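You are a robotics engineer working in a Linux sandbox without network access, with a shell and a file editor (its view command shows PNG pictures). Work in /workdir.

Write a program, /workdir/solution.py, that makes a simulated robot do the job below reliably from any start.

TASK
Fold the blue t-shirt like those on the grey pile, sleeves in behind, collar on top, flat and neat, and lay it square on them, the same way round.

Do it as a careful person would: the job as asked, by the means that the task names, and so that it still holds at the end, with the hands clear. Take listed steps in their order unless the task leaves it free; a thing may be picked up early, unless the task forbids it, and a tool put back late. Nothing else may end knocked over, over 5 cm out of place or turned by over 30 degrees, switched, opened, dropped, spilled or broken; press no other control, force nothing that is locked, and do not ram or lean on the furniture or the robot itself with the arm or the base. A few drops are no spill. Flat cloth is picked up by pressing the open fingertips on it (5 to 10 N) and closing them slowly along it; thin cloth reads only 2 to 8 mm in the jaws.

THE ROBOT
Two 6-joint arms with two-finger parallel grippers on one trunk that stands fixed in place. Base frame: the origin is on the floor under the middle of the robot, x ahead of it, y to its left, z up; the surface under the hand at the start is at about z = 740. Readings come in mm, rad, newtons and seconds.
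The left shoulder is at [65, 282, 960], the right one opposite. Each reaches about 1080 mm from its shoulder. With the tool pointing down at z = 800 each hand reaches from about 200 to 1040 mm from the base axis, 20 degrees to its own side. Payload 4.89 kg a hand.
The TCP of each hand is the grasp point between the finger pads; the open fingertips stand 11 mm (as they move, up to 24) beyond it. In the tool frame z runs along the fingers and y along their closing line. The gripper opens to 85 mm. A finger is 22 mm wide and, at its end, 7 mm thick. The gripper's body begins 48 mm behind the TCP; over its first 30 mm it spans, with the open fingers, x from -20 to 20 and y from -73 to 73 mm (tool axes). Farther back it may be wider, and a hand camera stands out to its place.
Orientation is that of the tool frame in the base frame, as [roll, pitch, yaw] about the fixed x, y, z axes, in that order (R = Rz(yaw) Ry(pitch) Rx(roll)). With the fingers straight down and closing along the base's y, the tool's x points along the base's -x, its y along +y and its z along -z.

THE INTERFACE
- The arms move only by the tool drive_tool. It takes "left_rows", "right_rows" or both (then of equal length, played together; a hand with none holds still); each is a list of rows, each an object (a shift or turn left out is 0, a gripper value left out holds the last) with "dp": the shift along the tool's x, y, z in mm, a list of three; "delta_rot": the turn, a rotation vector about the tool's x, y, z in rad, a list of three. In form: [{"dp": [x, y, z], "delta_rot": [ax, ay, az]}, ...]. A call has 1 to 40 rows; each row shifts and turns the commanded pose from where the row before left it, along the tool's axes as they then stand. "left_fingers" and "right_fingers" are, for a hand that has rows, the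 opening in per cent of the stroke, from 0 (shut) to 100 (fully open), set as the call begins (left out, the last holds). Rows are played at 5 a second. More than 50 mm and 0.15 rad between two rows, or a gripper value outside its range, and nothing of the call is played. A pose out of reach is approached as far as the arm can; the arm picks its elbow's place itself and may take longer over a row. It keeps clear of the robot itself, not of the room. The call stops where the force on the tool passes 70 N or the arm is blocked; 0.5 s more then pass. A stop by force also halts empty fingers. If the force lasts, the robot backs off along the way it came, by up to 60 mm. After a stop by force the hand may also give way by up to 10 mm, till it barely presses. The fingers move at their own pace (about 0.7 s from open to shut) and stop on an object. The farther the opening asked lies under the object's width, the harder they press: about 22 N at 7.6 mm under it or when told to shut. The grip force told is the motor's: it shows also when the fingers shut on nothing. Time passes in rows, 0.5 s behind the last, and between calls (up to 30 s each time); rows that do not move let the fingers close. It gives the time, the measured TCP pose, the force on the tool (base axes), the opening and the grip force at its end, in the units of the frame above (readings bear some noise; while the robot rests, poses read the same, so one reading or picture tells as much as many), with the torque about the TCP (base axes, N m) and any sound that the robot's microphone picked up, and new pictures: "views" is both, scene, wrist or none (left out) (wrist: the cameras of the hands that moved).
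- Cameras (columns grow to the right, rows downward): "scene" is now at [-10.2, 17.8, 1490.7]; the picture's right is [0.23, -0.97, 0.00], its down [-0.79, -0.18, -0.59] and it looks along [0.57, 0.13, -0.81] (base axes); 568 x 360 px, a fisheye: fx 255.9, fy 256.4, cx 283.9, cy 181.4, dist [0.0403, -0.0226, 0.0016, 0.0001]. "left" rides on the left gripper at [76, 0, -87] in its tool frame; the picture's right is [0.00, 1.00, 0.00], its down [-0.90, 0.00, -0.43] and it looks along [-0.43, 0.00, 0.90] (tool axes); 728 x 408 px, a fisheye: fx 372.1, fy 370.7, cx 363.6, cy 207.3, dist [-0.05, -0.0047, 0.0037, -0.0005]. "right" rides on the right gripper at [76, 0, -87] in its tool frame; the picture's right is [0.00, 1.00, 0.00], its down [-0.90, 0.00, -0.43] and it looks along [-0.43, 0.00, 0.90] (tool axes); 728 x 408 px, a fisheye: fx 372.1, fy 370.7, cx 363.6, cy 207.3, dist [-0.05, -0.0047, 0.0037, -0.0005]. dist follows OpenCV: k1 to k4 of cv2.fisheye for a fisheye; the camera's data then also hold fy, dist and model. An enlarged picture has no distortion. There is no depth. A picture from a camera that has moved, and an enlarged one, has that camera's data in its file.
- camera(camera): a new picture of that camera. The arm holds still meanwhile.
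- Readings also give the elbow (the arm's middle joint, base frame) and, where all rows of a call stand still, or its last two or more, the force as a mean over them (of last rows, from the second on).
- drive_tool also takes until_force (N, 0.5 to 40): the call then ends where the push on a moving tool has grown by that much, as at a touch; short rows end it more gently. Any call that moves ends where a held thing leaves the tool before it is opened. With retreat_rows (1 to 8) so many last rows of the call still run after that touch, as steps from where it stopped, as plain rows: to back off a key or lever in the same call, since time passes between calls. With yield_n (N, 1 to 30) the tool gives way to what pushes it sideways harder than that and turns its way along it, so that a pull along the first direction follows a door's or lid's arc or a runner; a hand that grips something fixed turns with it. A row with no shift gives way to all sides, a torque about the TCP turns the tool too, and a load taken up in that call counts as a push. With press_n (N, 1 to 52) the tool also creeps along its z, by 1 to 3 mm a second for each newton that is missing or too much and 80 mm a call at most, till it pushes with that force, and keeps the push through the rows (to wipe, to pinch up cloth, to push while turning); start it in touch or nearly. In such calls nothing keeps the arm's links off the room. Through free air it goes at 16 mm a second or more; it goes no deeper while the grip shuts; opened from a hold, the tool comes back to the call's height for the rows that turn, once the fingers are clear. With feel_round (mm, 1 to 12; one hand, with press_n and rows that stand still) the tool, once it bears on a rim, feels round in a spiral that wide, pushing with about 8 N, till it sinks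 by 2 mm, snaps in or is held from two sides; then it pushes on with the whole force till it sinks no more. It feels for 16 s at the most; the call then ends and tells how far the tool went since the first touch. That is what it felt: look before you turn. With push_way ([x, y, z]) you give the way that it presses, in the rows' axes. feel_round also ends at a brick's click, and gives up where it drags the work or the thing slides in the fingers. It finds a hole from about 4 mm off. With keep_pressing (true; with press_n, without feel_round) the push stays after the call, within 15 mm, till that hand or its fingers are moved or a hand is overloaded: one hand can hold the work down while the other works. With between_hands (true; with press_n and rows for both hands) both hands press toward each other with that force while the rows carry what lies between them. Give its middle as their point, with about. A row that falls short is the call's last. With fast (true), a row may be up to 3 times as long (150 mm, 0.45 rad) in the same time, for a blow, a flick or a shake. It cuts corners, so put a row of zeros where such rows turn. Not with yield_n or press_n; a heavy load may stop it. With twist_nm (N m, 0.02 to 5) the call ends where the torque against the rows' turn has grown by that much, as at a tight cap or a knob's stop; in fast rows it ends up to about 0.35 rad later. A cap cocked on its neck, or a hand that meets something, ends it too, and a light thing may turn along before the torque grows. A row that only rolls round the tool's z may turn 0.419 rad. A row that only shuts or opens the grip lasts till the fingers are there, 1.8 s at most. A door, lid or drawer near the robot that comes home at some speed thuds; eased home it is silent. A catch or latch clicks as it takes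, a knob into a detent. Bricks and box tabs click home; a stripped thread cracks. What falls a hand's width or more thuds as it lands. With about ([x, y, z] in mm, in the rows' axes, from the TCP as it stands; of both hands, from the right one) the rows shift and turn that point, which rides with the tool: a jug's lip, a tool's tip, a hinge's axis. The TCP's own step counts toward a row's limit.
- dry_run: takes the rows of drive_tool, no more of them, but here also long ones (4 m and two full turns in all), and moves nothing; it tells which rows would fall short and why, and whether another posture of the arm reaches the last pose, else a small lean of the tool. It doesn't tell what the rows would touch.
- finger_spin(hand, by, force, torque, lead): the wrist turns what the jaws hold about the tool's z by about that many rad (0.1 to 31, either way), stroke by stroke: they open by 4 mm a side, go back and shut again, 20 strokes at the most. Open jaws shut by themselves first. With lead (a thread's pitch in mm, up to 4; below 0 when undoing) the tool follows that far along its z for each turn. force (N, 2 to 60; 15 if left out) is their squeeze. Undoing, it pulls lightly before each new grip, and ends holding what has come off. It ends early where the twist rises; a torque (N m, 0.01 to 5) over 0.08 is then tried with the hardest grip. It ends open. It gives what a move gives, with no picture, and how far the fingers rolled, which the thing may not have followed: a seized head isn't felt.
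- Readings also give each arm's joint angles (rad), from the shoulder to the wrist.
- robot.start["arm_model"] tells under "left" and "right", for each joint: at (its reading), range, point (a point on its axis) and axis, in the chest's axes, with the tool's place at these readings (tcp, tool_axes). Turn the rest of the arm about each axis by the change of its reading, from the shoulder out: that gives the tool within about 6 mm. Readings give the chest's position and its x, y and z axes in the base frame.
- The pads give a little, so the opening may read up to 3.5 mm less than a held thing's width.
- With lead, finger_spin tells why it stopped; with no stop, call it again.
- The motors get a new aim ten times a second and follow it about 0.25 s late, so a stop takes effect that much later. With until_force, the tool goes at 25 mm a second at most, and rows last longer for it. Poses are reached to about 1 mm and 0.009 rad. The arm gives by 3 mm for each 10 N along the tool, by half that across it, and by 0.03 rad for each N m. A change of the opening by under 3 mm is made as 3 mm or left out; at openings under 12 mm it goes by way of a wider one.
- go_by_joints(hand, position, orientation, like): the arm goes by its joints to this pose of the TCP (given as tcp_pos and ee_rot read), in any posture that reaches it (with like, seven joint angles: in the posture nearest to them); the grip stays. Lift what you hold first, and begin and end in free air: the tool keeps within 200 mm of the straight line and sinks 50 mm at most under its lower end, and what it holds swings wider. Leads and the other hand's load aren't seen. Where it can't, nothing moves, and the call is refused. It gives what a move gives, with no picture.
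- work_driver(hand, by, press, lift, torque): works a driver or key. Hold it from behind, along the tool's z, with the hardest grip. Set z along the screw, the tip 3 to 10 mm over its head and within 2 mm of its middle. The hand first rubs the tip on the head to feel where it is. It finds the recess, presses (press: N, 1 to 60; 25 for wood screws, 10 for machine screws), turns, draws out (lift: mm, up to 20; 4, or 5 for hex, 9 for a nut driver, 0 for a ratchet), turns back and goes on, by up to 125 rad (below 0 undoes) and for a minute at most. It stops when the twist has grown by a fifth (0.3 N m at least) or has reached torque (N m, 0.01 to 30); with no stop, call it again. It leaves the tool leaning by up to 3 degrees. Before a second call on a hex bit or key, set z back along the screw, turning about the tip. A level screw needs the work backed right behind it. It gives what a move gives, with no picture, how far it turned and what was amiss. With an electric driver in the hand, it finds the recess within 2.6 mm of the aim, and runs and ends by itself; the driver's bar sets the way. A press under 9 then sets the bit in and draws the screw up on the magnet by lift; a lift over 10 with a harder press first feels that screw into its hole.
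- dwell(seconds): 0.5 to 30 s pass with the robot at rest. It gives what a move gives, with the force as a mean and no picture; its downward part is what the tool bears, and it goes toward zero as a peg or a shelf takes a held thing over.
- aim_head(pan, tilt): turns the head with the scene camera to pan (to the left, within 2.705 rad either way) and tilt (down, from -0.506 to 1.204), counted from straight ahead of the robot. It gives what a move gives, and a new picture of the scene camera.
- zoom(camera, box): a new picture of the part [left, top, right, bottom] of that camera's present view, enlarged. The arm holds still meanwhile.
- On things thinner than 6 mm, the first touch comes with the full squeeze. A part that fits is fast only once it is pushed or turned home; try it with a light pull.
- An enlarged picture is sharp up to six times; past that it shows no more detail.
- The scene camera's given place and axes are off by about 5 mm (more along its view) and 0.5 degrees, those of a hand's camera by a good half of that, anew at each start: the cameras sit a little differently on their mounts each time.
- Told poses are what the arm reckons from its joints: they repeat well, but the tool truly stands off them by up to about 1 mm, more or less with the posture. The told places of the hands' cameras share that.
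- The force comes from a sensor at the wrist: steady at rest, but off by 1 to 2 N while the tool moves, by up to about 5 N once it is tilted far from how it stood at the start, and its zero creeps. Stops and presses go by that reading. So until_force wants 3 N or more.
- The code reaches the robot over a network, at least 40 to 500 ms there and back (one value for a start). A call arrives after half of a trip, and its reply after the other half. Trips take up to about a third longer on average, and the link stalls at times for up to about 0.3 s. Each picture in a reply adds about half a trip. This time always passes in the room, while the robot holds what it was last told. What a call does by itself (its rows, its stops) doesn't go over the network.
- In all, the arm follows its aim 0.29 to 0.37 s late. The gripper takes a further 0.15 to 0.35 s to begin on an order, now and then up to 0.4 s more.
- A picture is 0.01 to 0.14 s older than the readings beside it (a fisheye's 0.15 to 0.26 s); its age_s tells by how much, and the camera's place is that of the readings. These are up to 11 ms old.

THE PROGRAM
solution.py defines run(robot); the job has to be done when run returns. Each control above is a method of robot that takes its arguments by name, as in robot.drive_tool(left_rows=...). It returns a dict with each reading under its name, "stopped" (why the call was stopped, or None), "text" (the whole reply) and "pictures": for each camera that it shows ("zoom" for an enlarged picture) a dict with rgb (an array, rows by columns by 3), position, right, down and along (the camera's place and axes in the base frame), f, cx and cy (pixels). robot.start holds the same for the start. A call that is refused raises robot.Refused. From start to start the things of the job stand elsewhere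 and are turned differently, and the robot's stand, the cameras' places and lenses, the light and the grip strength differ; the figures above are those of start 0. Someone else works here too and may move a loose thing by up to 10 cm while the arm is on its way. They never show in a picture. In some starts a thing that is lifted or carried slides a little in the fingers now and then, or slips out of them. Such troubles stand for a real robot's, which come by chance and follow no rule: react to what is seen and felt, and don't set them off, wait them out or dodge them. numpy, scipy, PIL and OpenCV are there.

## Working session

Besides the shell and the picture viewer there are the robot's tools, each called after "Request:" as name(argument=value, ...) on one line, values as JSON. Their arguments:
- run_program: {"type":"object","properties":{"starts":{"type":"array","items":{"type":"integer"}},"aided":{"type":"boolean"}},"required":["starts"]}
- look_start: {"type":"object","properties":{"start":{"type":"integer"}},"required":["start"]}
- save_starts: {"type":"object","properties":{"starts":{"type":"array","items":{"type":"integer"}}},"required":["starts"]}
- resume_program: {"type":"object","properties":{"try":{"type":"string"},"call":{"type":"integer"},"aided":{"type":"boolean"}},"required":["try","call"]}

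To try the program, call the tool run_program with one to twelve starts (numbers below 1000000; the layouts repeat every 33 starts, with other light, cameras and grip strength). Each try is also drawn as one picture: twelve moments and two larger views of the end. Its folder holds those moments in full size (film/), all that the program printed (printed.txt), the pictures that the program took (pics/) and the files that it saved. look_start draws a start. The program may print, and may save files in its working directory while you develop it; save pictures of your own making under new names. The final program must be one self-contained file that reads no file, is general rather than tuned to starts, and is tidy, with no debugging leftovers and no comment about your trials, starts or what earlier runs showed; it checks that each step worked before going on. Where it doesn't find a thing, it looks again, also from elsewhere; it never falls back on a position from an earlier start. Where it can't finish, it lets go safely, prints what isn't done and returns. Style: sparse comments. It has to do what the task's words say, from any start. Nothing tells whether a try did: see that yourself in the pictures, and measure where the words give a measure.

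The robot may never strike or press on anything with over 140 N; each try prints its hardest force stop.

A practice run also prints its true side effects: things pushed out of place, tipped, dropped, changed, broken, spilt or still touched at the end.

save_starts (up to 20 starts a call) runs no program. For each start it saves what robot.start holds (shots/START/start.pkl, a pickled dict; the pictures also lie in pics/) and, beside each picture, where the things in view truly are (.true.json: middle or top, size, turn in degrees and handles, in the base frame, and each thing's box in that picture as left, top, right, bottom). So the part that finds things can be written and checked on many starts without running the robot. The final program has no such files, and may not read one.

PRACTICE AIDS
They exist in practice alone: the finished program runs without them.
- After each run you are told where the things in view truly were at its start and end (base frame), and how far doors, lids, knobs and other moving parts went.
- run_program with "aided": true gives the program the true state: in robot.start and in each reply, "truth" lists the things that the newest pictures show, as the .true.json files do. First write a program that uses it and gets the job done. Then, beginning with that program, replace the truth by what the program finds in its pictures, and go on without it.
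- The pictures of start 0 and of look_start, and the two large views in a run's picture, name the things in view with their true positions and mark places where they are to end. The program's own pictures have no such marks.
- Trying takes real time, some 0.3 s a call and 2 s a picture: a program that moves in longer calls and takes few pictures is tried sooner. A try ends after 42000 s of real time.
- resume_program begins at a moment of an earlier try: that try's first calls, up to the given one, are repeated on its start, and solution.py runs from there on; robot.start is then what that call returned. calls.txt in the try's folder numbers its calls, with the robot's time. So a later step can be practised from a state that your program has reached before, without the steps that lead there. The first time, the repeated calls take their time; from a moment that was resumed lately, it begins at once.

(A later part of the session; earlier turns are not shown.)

View /workdir/pics/m0.png

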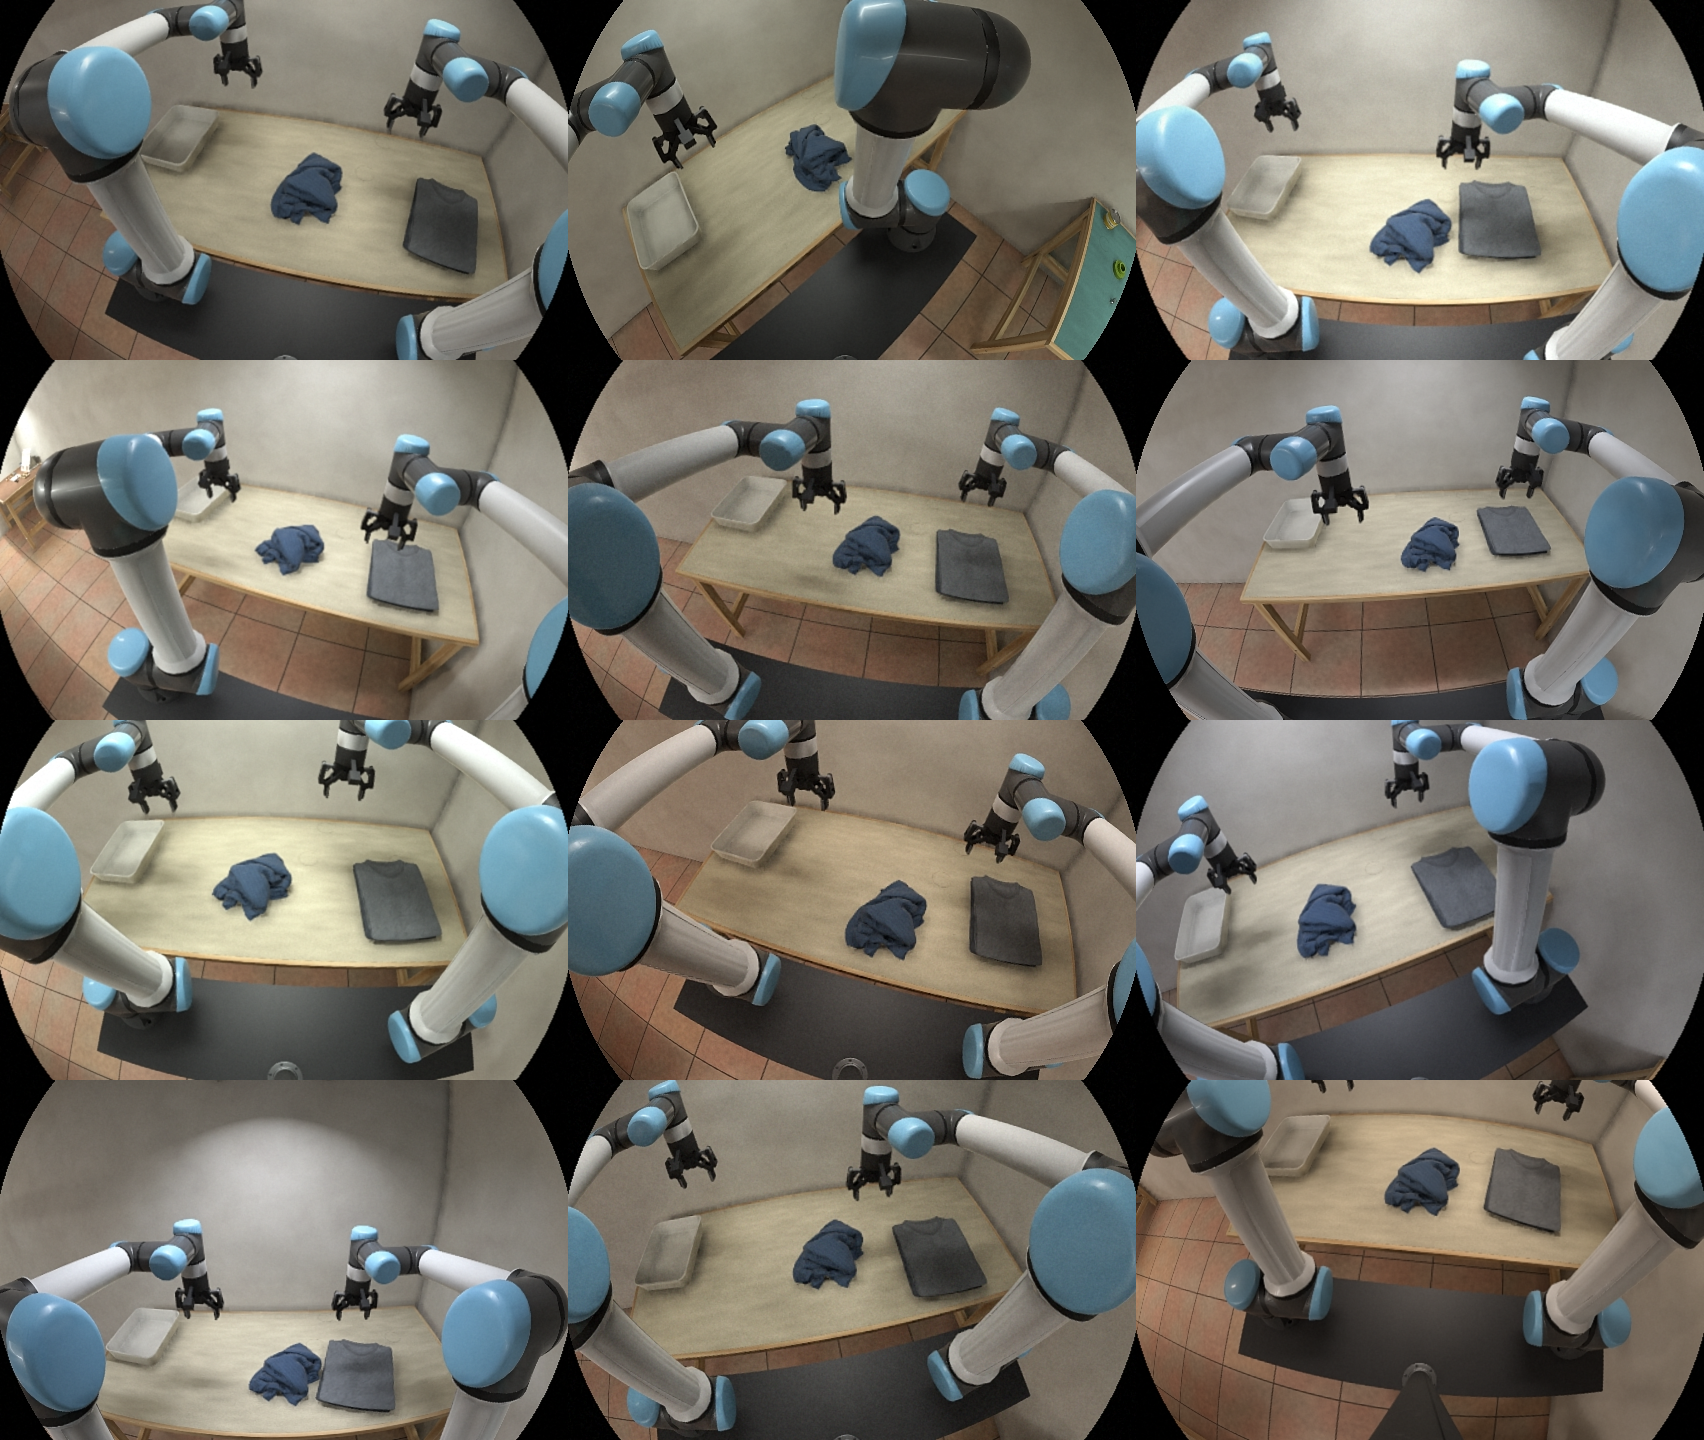

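View /workdir/pics/m1.png

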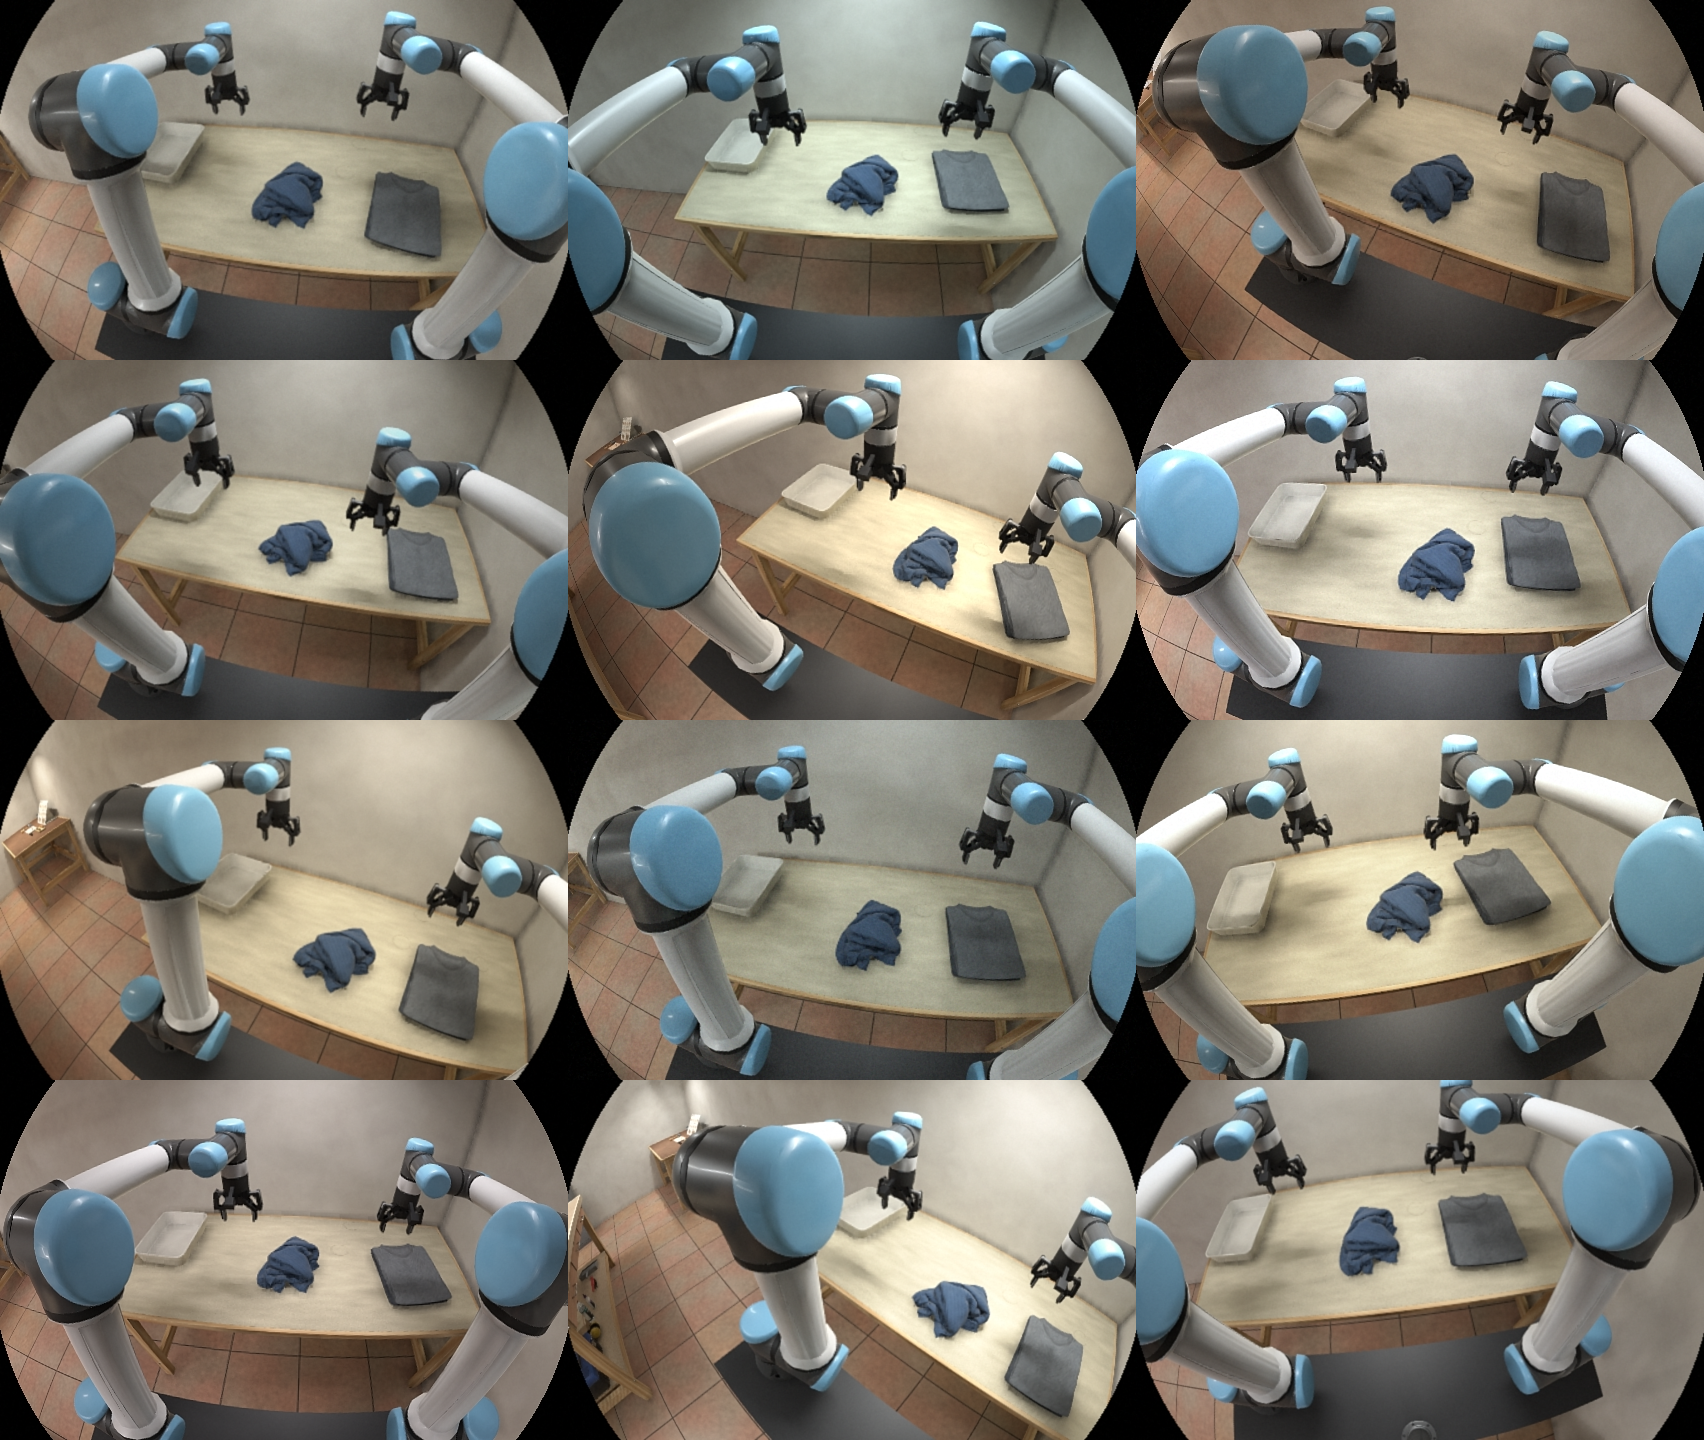

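View /workdir/pics/m2.png

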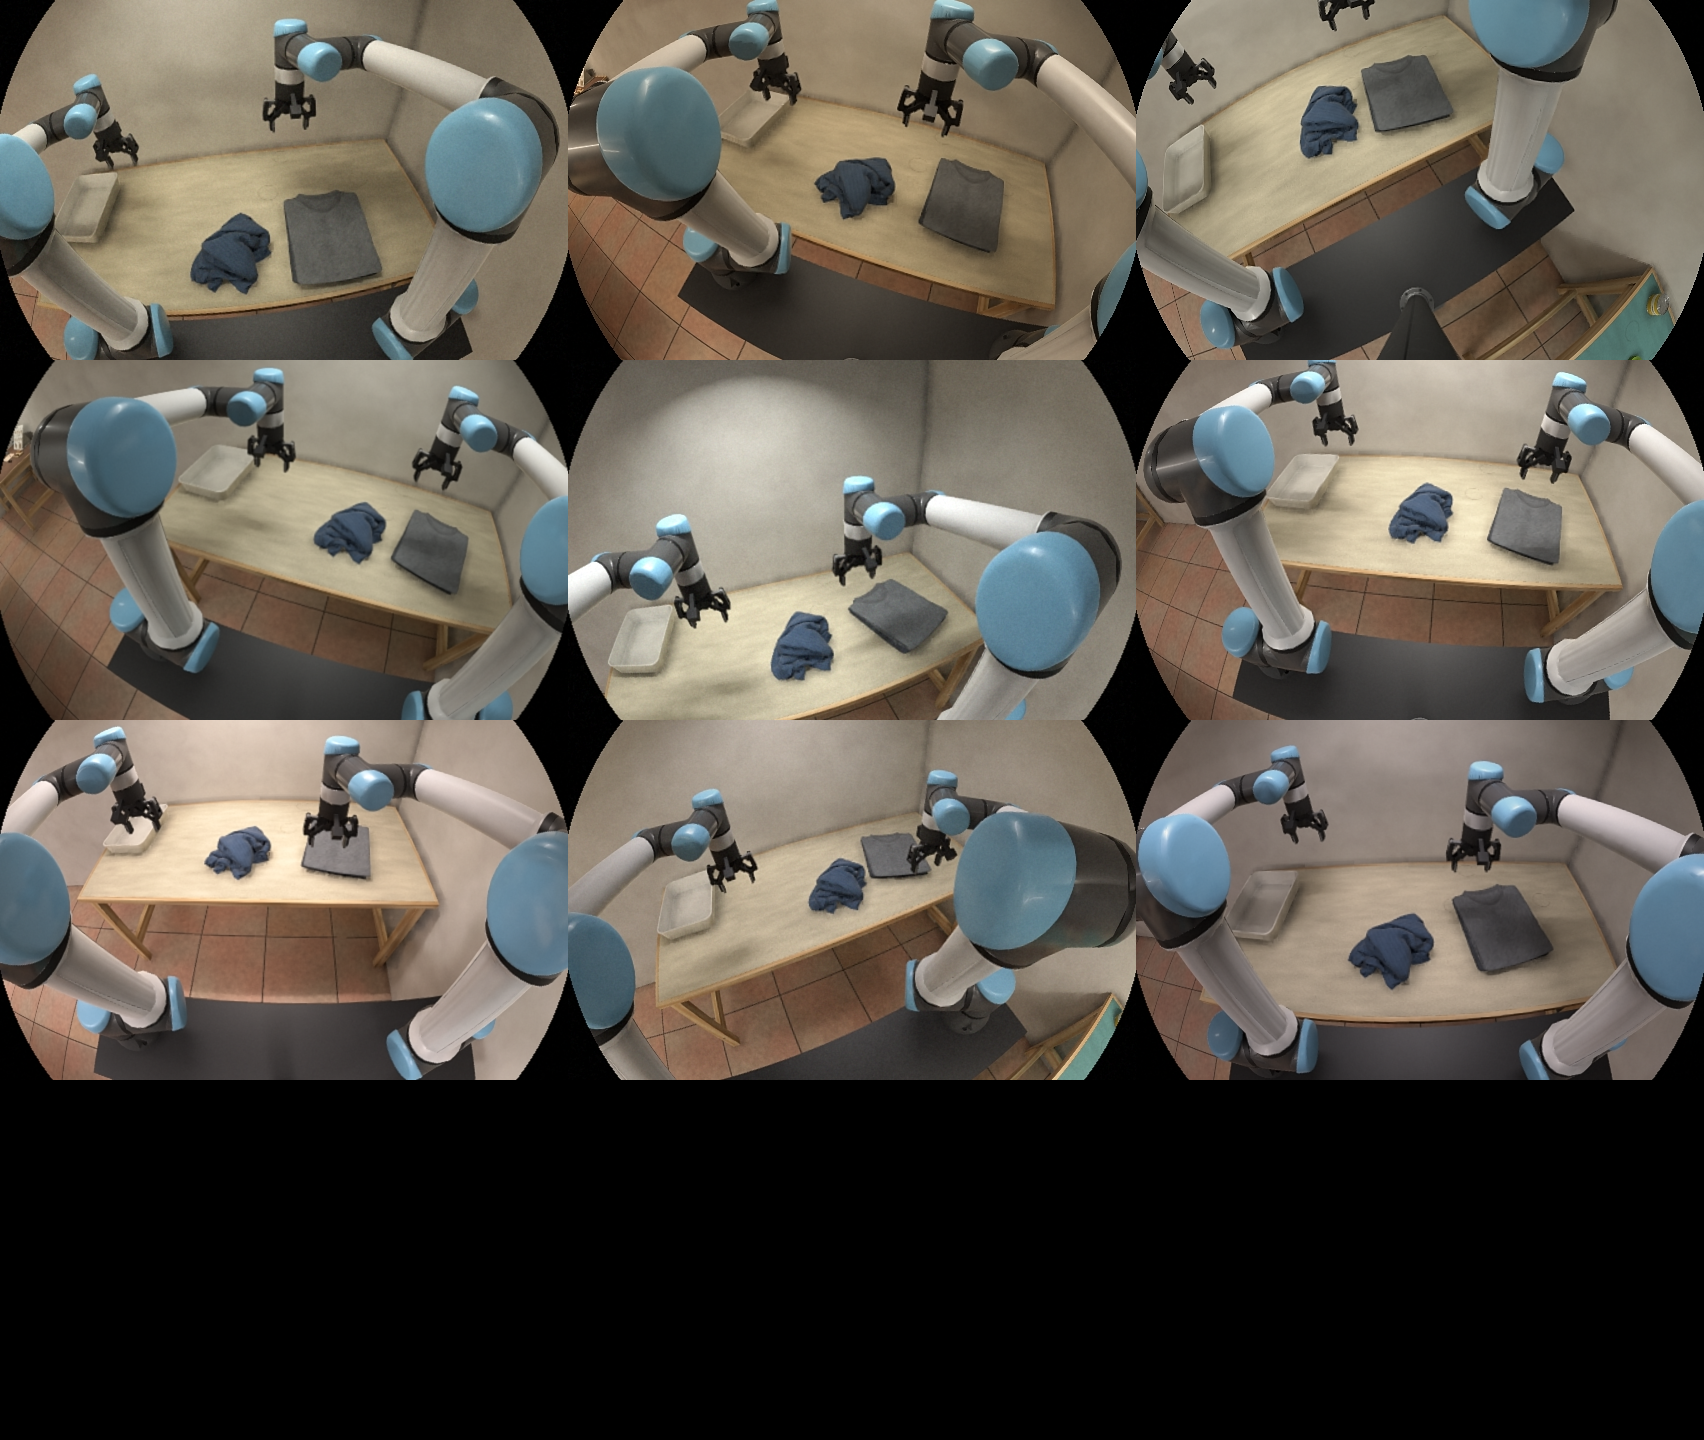

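```bash
cd /workdir; mkdir -p dev; cat > solution.py <<'E'
import numpy as np, time, os, sys
from scipy.spatial.transform import Rotation as Rot
def rot(rpy): return Rot.from_euler('xyz',rpy).as_matrix()
def down(yaw=0.0):
    return Rot.from_euler('z',yaw).as_matrix()@np.diag([-1.,1,-1])
class B:
    def __init__(s,robot):
        s.r=robot; s.st=robot.start
    def pose(s,h): return np.array(s.st[h+'_tcp_pos'],float),rot(s.st[h+'_ee_rot'])
    def move(s,goals,step=45,views='none',**kw):
        n=1
        for h,(p,R) in goals.items():
            p0,R0=s.pose(h)
            n=max(n,int(np.ceil(np.linalg.norm(np.array(p)-p0)/step)),int(np.ceil(Rot.from_matrix(R0.T@R).magnitude()/0.14)))
        a={}
        for h,(p,R) in goals.items():
            p0,R0=s.pose(h); rv=Rot.from_matrix(R0.T@R).as_rotvec()/n; rows=[]; Rc=R0
            for i in range(n):
                rows.append({'dp':(Rc.T@(np.array(p)-p0)/n).tolist(),'delta_rot':rv.tolist()}); Rc=Rc@Rot.from_rotvec(rv).as_matrix()
            a[h+'_rows']=rows
        t=time.time()
        s.st=s.r.drive_tool(views=views,**a,**kw)
        print('---',time.time()-t); print(s.st['text']); print(s.st.get('truth'))
        return s.st
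def run(robot):
    print(os.getcwd(),sys.argv,os.listdir('.'))
    print([x for x in dir(robot) if not x.startswith('_')])
    b=B(robot)
    print(robot.start.get('truth'))
    b.move({'left':([560,47,1100],down()),'right':([560,-470,1150],down())},views='both')
    z=robot.zoom(camera='right',box=[200,0,520,300]); print(z['text']); print({k:(v if k!='rgb' else v.shape) for k,v in z['pictures']['zoom'].items()})
    z=robot.zoom(camera='left',box=[200,0,520,300])
    b.move({'left':([520,40,900],down())})
    b.move({'left':([520,40,760],down())},until_force=5,views='both')
    b.move({'left':b.pose('left')},left_fingers=0,views='both')
    b.move({'left':([520,40,1100],down())},views='both')
    b.move({'left':([520,40,1400],down())},views='both')
    b.st=robot.aim_head(pan=0,tilt=0.6)
    z=robot.zoom(camera='scene',box=[180,0,400,360])
E
```

```text
(no output)
```

Request:
run_program(starts=[0], aided=true)

```text
start 0: the program ran to its end; ended at 24 s after 10 calls; force stops 0; side effects: work shirt is still touched; picture: runs/004_start0/film.png
truly, at the start (base frame, mm): blue work t-shirt middle [500.0, 47.0, 779.0], its own corners (two of the hem, then the upper outer ends) [[369.0, 63.0, 742.0], [451.0, 56.0, 742.0], [502.0, -23.0, 741.0], [397.0, 149.0, 741.0]], the middle of its top edge [621.0, 62.0, 742.0], 14% lying open; folded work t-shirt middle [472.0, -472.0, 769.0], turned -101.0 degrees; folded work t-shirt middle [488.0, -469.0, 749.0], turned -104.0 degrees
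truly, at the end (base frame, mm): blue work t-shirt middle [519.0, 33.0, 1275.0], its own corners (two of the hem, then the upper outer ends) [[478.0, 36.0, 1125.0], [542.0, 22.0, 1198.0], [545.0, -45.0, 1196.0], [425.0, 57.0, 1057.0]], the middle of its top edge [628.0, 5.0, 1190.0], 10% lying open; folded work t-shirt middle [472.0, -472.0, 769.0], turned -101.0 degrees; folded work t-shirt middle [488.0, -469.0, 749.0], turned -104.0 degrees
, 1.571, -0.368]
right_elbow: [55.8, -411.0, 1385.1]
left joints allow a turn about the tool's z of: [3.491, -2.443]
chest position: [-0.0, 0.0, 959.9]
chest axes: [[1.0, 0.0, -0.0001], [0.0, 1.0, 0.0], [0.0001, 0.0, 1.0]]
head pan, tilt: [0.23, 0.941]
[{'name': 'blue work t-shirt', 'centre': [520.0, 34.0, 991.0], 'corners': [[439.0, -37.0, 932.0], [592.0, -80.0, 945.0], [671.0, 69.0, 891.0], [467.0, 118.0, 1076.0]], 'top_z': 1135.0, 'own_corners': [[473.0, 38.0, 843.0], [541.0, 25.0, 914.0], [543.0, -42.0, 911.0], [423.0, 62.0, 775.0]], 'lies_open': 0.1, 'neck': [633.0, 7.0, 905.0]}, {'name': 'folded work t-shirt', 'centre': [472.0, -472.0, 769.0], 'size': [286.0, 372.0, 20.0], 'yaw': -101.0, 'tilt': 0, 'foot_top_z': [760.0, 779.0]}, {'name': 'folded work t-shirt', 'centre': [488.0, -469.0, 749.0], 'size': [286.0, 372.0, 20.0], 'yaw': -104.0, 'tilt': 0, 'foot_top_z': [736.0, 762.0]}]
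--- 33.907049894332886
clock: 21.8
left_tcp_pos: [519.2, 40.1, 1380.0]
left_ee_rot: [-3.14, 0.004, 3.14]
left_force: [0.0, 0.3, -1.3]
left_torque: [-0.03, 0.0, 0.04]
left_gripper_width: 14.8
left_finger_force: 17.3
left_joint angles: [0.464, 0.618, 0.0, 0.019, 0.641, 1.571, 0.463]
left_elbow: [277.0, 304.0, 1306.0]
left hand out of reach, approached as far as the arm can: row 7 (row 7: joint 3 at its end (1 is at the shoulder); short by 20.0 mm and 0.0 rad)
right_tcp_pos: [560.5, -469.8, 1150.1]
right_ee_rot: [3.141, 0.0, -3.142]
right_force: [0.1, 0.4, 0.3]
right_torque: [-0.04, 0.02, 0.01]
right_gripper_width: 85.1
right_finger_force: 0.1
right_joint angles: [-0.368, -0.017, 0.0, 1.569, 1.552, 1.571, -0.368]
right_elbow: [55.8, -411.0, 1385.1]
left joints allow a turn about the tool's z of: [3.491, -2.443]
chest position: [0.1, 0.0, 959.9]
chest axes: [[1.0, 0.0, 0.0], [0.0, 1.0, 0.0], [0.0, 0.0, 1.0]]
head pan, tilt: [0.23, 0.941]
[{'name': 'blue work t-shirt', 'centre': [519.0, 34.0, 1275.0], 'corners': [[441.0, -37.0, 1215.0], [592.0, -81.0, 1231.0], [658.0, 58.0, 1169.0], [467.0, 119.0, 1360.0]], 'top_z': 1419.0, 'own_corners': [[477.0, 40.0, 1125.0], [543.0, 22.0, 1198.0], [543.0, -45.0, 1196.0], [420.0, 63.0, 1058.0]], 'lies_open': 0.1, 'neck': [628.0, 5.0, 1190.0]}, {'name': 'folded work t-shirt', 'centre': [472.0, -472.0, 769.0], 'size': [286.0, 372.0, 20.0], 'yaw': -101.0, 'tilt': 0, 'foot_top_z': [760.0, 779.0]}, {'name': 'folded work t-shirt', 'centre': [488.0, -469.0, 749.0], 'size': [286.0, 372.0, 20.0], 'yaw': -104.0, 'tilt': 0, 'foot_top_z': [736.0, 762.0]}]
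```

```bash
cd /workdir; ls -R runs/004_start0; cat runs/004_start0/calls.txt; head -c 6000 runs/004_start0/printed.txt; grep -e '^---' -e '^clock' runs/004_start0/printed.txt
```

```text
runs/004_start0:
calls.txt
film
film.png
pics
printed.txt
solution.py

runs/004_start0/film:
00_0s.png
01_3s.png
02_3s.png
03_12s.png
04_17s.png
05_17s.png
06_19s.png
07_19s.png
08_22s.png
09_23s.png
10_23s.png
11_24s.png

runs/004_start0/pics:
000_left.json
000_left.png
000_right.json
000_right.png
000_scene.json
000_scene.png
001_left.json
001_left.png
001_right.json
001_right.png
001_scene.json
001_scene.png
002_zoom.json
002_zoom.png
003_zoom.json
003_zoom.png
005_left.json
005_left.png
005_scene.json
005_scene.png
006_left.json
006_left.png
006_scene.json
006_scene.png
007_left.json
007_left.png
007_scene.json
007_scene.png
008_left.json
008_left.png
008_scene.json
008_scene.png
009_scene.json
009_scene.png
010_zoom.json
010_zoom.png
1 3.0 s drive_tool
2 3.4 s zoom
3 3.6 s zoom
4 6.3 s drive_tool
5 12.3 s drive_tool
6 16.8 s drive_tool
7 19.3 s drive_tool
8 21.8 s drive_tool
9 23.3 s aim_head
10 23.5 s zoom
['Refused', 'start']
[{'name': 'blue work t-shirt', 'centre': [500.0, 47.0, 779.0], 'corners': [[386.0, -38.0, 745.0], [577.0, -55.0, 787.0], [638.0, 87.0, 743.0], [367.0, 143.0, 753.0]], 'top_z': 852.0, 'own_corners': [[369.0, 63.0, 742.0], [451.0, 56.0, 742.0], [502.0, -23.0, 741.0], [397.0, 149.0, 741.0]], 'lies_open': 0.14, 'neck': [621.0, 62.0, 742.0]}, {'name': 'folded work t-shirt', 'centre': [472.0, -472.0, 769.0], 'size': [286.0, 372.0, 20.0], 'yaw': -101.0, 'tilt': 0, 'foot_top_z': [760.0, 779.0]}, {'name': 'folded work t-shirt', 'centre': [488.0, -469.0, 749.0], 'size': [286.0, 372.0, 20.0], 'yaw': -104.0, 'tilt': 0, 'foot_top_z': [736.0, 762.0]}]
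--- 2.8661651611328125
clock: 3.0
left_tcp_pos: [560.2, 47.6, 1099.6]
left_ee_rot: [-3.141, 0.0, 3.141]
left_force: [-0.3, 0.1, 0.5]
left_torque: [-0.01, -0.04, 0.0]
left_gripper_width: 85.1
left_finger_force: 0.1
left_joint angles: [0.424, 0.281, 0.0, 1.358, 1.639, 1.571, 0.424]
left_elbow: [163.9, 364.9, 1368.0]
right_tcp_pos: [560.3, -469.6, 1150.2]
right_ee_rot: [3.141, 0.0, -3.142]
right_force: [0.4, 0.2, -0.3]
right_torque: [-0.02, 0.04, 0.01]
right_gripper_width: 85.1
right_finger_force: 0.0
right_joint angles: [-0.368, -0.017, 0.0, 1.569, 1.552, 1.571, -0.368]
right_elbow: [55.8, -411.0, 1385.1]
left joints allow a turn about the tool's z of: [3.491, -2.618]
right joints allow a turn about the tool's z of: [3.316, -2.618]
chest position: [-0.0, 0.0, 959.9]
chest axes: [[1.0, 0.0, 0.0], [0.0, 1.0, 0.0], [0.0, 0.0, 1.0]]
head pan, tilt: [0.23, 0.941]
[{'name': 'blue work t-shirt', 'centre': [500.0, 47.0, 779.0], 'corners': [[386.0, -38.0, 745.0], [577.0, -55.0, 787.0], [638.0, 87.0, 743.0], [367.0, 143.0, 753.0]], 'top_z': 852.0, 'own_corners': [[369.0, 63.0, 742.0], [451.0, 56.0, 742.0], [502.0, -23.0, 741.0], [397.0, 149.0, 741.0]], 'lies_open': 0.14, 'neck': [621.0, 62.0, 742.0]}, {'name': 'folded work t-shirt', 'centre': [472.0, -472.0, 769.0], 'size': [286.0, 372.0, 20.0], 'yaw': -101.0, 'tilt': 0, 'foot_top_z': [760.0, 779.0]}, {'name': 'folded work t-shirt', 'centre': [488.0, -469.0, 749.0], 'size': [286.0, 372.0, 20.0], 'yaw': -104.0, 'tilt': 0, 'foot_top_z': [736.0, 762.0]}]
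1.81 times; it has an f, cx and cy of its own
{'position': array([ 484.7, -469.8, 1237. ]), 'right': array([-7.0e-04,  1.0e+00,  1.1e-03]), 'down': array([9.034e-01, 2.000e-04, 4.290e-01]), 'along': array([ 0.429 ,  0.0013, -0.9034]), 'f': 673.9, 'cx': 373.8, 'cy': 507.8, 'age_s': 0.201, 'rgb': (728, 728, 3)}
--- 1.37652587890625
clock: 6.3
left_tcp_pos: [520.2, 39.5, 900.6]
left_ee_rot: [-3.141, 0.0, 3.141]
left_force: [0.2, 0.3, 0.7]
left_torque: [-0.05, 0.01, 0.01]
left_gripper_width: 85.1
left_finger_force: 0.0
left_joint angles: [0.464, 0.368, 0.0, 1.778, 2.149, 1.571, 0.464]
left_elbow: [193.9, 344.9, 1356.0]
right_tcp_pos: [560.5, -469.6, 1150.1]
right_ee_rot: [3.141, 0.0, -3.142]
right_force: [0.0, 0.2, -0.1]
right_torque: [-0.02, 0.0, 0.02]
right_gripper_width: 85.1
right_finger_force: 0.2
right_joint angles: [-0.368, -0.017, 0.0, 1.569, 1.552, 1.571, -0.368]
right_elbow: [55.8, -411.0, 1385.1]
left joints allow a turn about the tool's z of: [3.491, -2.443]
chest position: [-0.0, 0.0, 959.9]
chest axes: [[1.0, 0.0, 0.0], [0.0, 1.0, 0.0], [0.0, 0.0, 1.0]]
head pan, tilt: [0.23, 0.941]
[{'name': 'blue work t-shirt', 'centre': [500.0, 47.0, 779.0], 'corners': [[386.0, -38.0, 745.0], [577.0, -55.0, 787.0], [638.0, 87.0, 743.0], [367.0, 143.0, 753.0]], 'top_z': 852.0, 'own_corners': [[369.0, 63.0, 742.0], [451.0, 56.0, 742.0], [502.0, -23.0, 741.0], [397.0, 149.0, 741.0]], 'lies_open': 0.14, 'neck': [621.0, 62.0, 742.0]}, {'name': 'folded work t-shirt', 'centre': [472.0, -472.0, 769.0], 'size': [286.0, 372.0, 20.0], 'yaw': -101.0, 'tilt': 0, 'foot_top_z': [760.0, 779.0]}, {'name': 'folded work t-shirt', 'centre': [488.0, -469.0, 749.0], 'size': [286.0, 372.0, 20.0], 'yaw': -104.0, 'tilt': 0, 'foot_top_z': [736.0, 762.0]}]
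--- 48.75894093513489
clock: 12.3
left_tcp_pos: [519.8, 40.1, 778.7]
left_ee_rot: [3.138, 0.002, 3.141]
left_force: [-0.5, -0.5, 3.7]
left_torque: [0.14, -0.08, 0.01]
left_gripper_width: 85.1
left_finger_force: 0.3
left_joint angles: [0.466, 0.564, 0.0, 1.871, 2.436, 1.574, 0.466]
left_elbow: [259.9, 312.1, 1319.3]
right_tcp_pos: [560.6, -469.6, 1150.0]
right_ee_rot: [3.141, 0.0, -3.142]
right_force: [0.1, 0.1, -0.4]
right_torque: [0.0, 0.0, 0.0]
right_gripper_width: 85.1
right_finger_force: 0.1
right_joint angles: [-0.368, -0.017, 0.0, 1.569, 1.552, 1.571, -0.368]
right_elbow: [55.8, -411.0, 1385.1]
left joints allow a turn about the tool's z of: [3.491, -2.443]
chest position: [0.1, 0.0, 959.9]
chest axes: [[1.0, 0.0, 0.0], [0.0, 1.0, 0.0], [0.0, 0.0, 1.0]]
head pan, tilt: [0.23, 0.941]
stopped in row 4 (left hand): the force on the tool changed by as much as was asked; the commanded pose now lies on the row's line, as far along as the tool got
[{'name': 'blue work t-shirt', 'centre': [501.0, 48.0, 769.0], 'corners': [[386.0, -39.0, 746.0], [544.0, -66.0, 741.0], [640.0, 89.0, 744.0], [387.0, 157.0, 749.0]], 'top_z': 834.0, 'own_corners': [[369.0, 63.0, 742.0], [451.0, 56.0, 742.0], [502.0, -23.0, 741.0], [397.0, 149.0, 741.0]], 'lies_open': 0.14, 'neck': [620.0, 66.0, 742.0]}, {'name': 'folded work t-shirt', 'centre': [472.0, -472.0, 769.0], 'size': [286.0, 372.0, 20.0], 'yaw': -101.0, 'tilt': 0, 'foot_top_z': [760.0, 779.0]}, {'name': 'folded work t-shirt', 'centre': [488.0, -469.0, 749.0], 'size': [286.0, 372.0, 20.0], 'yaw': -104.0, 'tilt': 0, 'foot_top_z': [736.0, 762.0]}]
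--- 89.10882472991943
clock: 16.8
left_tcp_pos: [520.7, 39.7, 782.5]
left_ee_rot: [3.142, 0.005, -3.134]
left_force: [-1.5, 1.1, 11.9]
left_mean force: [-1.1, 1.47, 10.18]
left_torque: [0.17, -0.04, 0.06]
left_gripper_width: 16.3
left_finger_force: 19.7
left_joint angles: [0.464, 0.559, 0.0, 1.869, 2.433, 1.573, 0.471]
left_elbow: [257.9, 313.1, 1319.--- 2.8661651611328125
clock: 3.0
--- 1.37652587890625
clock: 6.3
--- 48.75894093513489
clock: 12.3
--- 89.10882472991943
clock: 16.8
--- 41.211941957473755
clock: 19.3
--- 33.907049894332886
clock: 21.8
```

View /workdir/runs/004_start0/film.png

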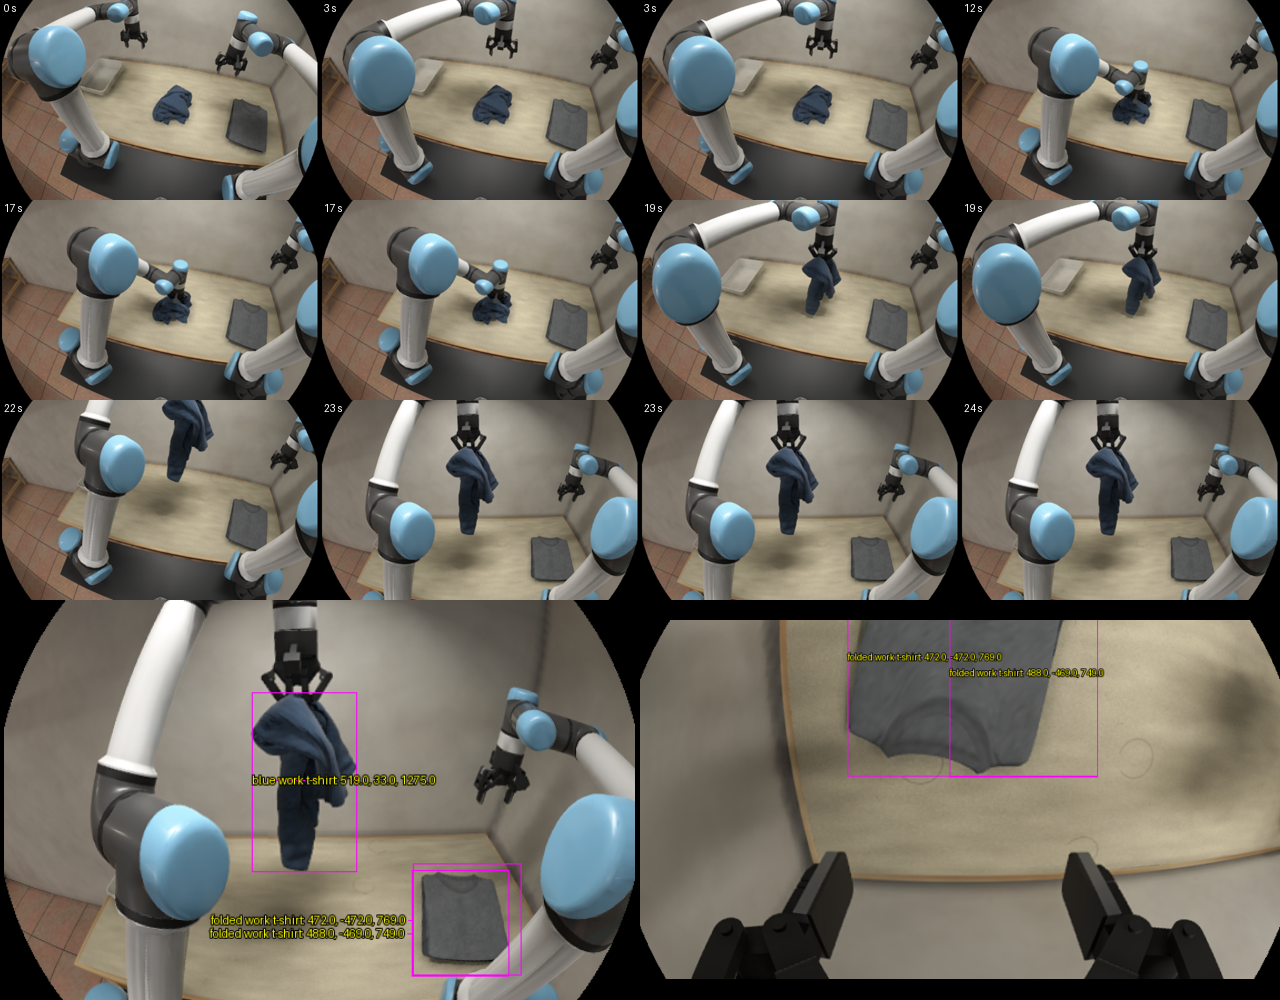

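```bash
cd /workdir/runs/004_start0/pics; python3 -c "
from PIL import Image
ims=[Image.open(f) for f in ['002_zoom.png','003_zoom.png','010_zoom.png']]
print([i.size for i in ims])
W=sum(i.size[0] for i in ims);H=max(i.size[1] for i in ims)
o=Image.new('RGB',(W,H));x=0
for i in ims:o.paste(i,(x,0));x+=i.size[0]
o.save('/workdir/pics/a.png')
ims=[Image.open(f) for f in ['001_left.png','005_left.png','006_left.png','008_left.png']]
o=Image.new('RGB',(728*2,408*2))
for k,i in enumerate(ims):o.paste(i,(728*(k%2),408*(k//2)))
o.save('/workdir/pics/b.png')
"; grep -n -i -e 'finger' -e stopped ../printed.txt | grep -v finger_force | cut -c1-400; top -bn1 | head -15
```

```text
[(728, 728), (728, 728), (568, 568)]
75:stopped in row 4 (left hand): the force on the tool changed by as much as was asked; the commanded pose now lies on the row's line, as far along as the tool got
top - 15:24:53 up  1:31,  0 users,  load average: 0.00, 0.00, 0.00
Tasks: 79 total, 1 running, 78 sleep, 0 d-sleep, 0 stopped, 0 zombie
%Cpu(s):  0.0 us,  0.0 sy,  0.0 ni,100.0 id,  0.0 wa,  0.0 hi,  0.0 si,  0.0 st 
MiB Mem :   3984.7 total,   3824.9 free,    242.4 used,     77.8 buff/cache     
MiB Swap:      0.0 total,      0.0 free,      0.0 used.   3742.3 avail Mem 

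  PID USER      PR  NI    VIRT    RES    SHR S  %CPU  %MEM     TIME+ COMMAND
    1 root      10 -10   64500  12568   9976 S   0.0   0.3   0:11.38 process_a+
    2 root      20   0       0      0      0 S   0.0   0.0   0:00.00 kthreadd
    3 root      20   0       0      0      0 S   0.0   0.0   0:00.00 pool_work+
    4 root       0 -20       0      0      0 I   0.0   0.0   0:00.00 kworker/R+
    5 root       0 -20       0      0      0 I   0.0   0.0   0:00.00 kworker/R+
    6 root       0 -20       0      0      0 I   0.0   0.0   0:00.00 kworker/R+
    7 root       0 -20       0      0      0 I   0.0   0.0   0:00.00 kworker/R+
    8 root       0 -20       0      0      0 I   0.0   0.0   0:00.00 kworker/R+
```

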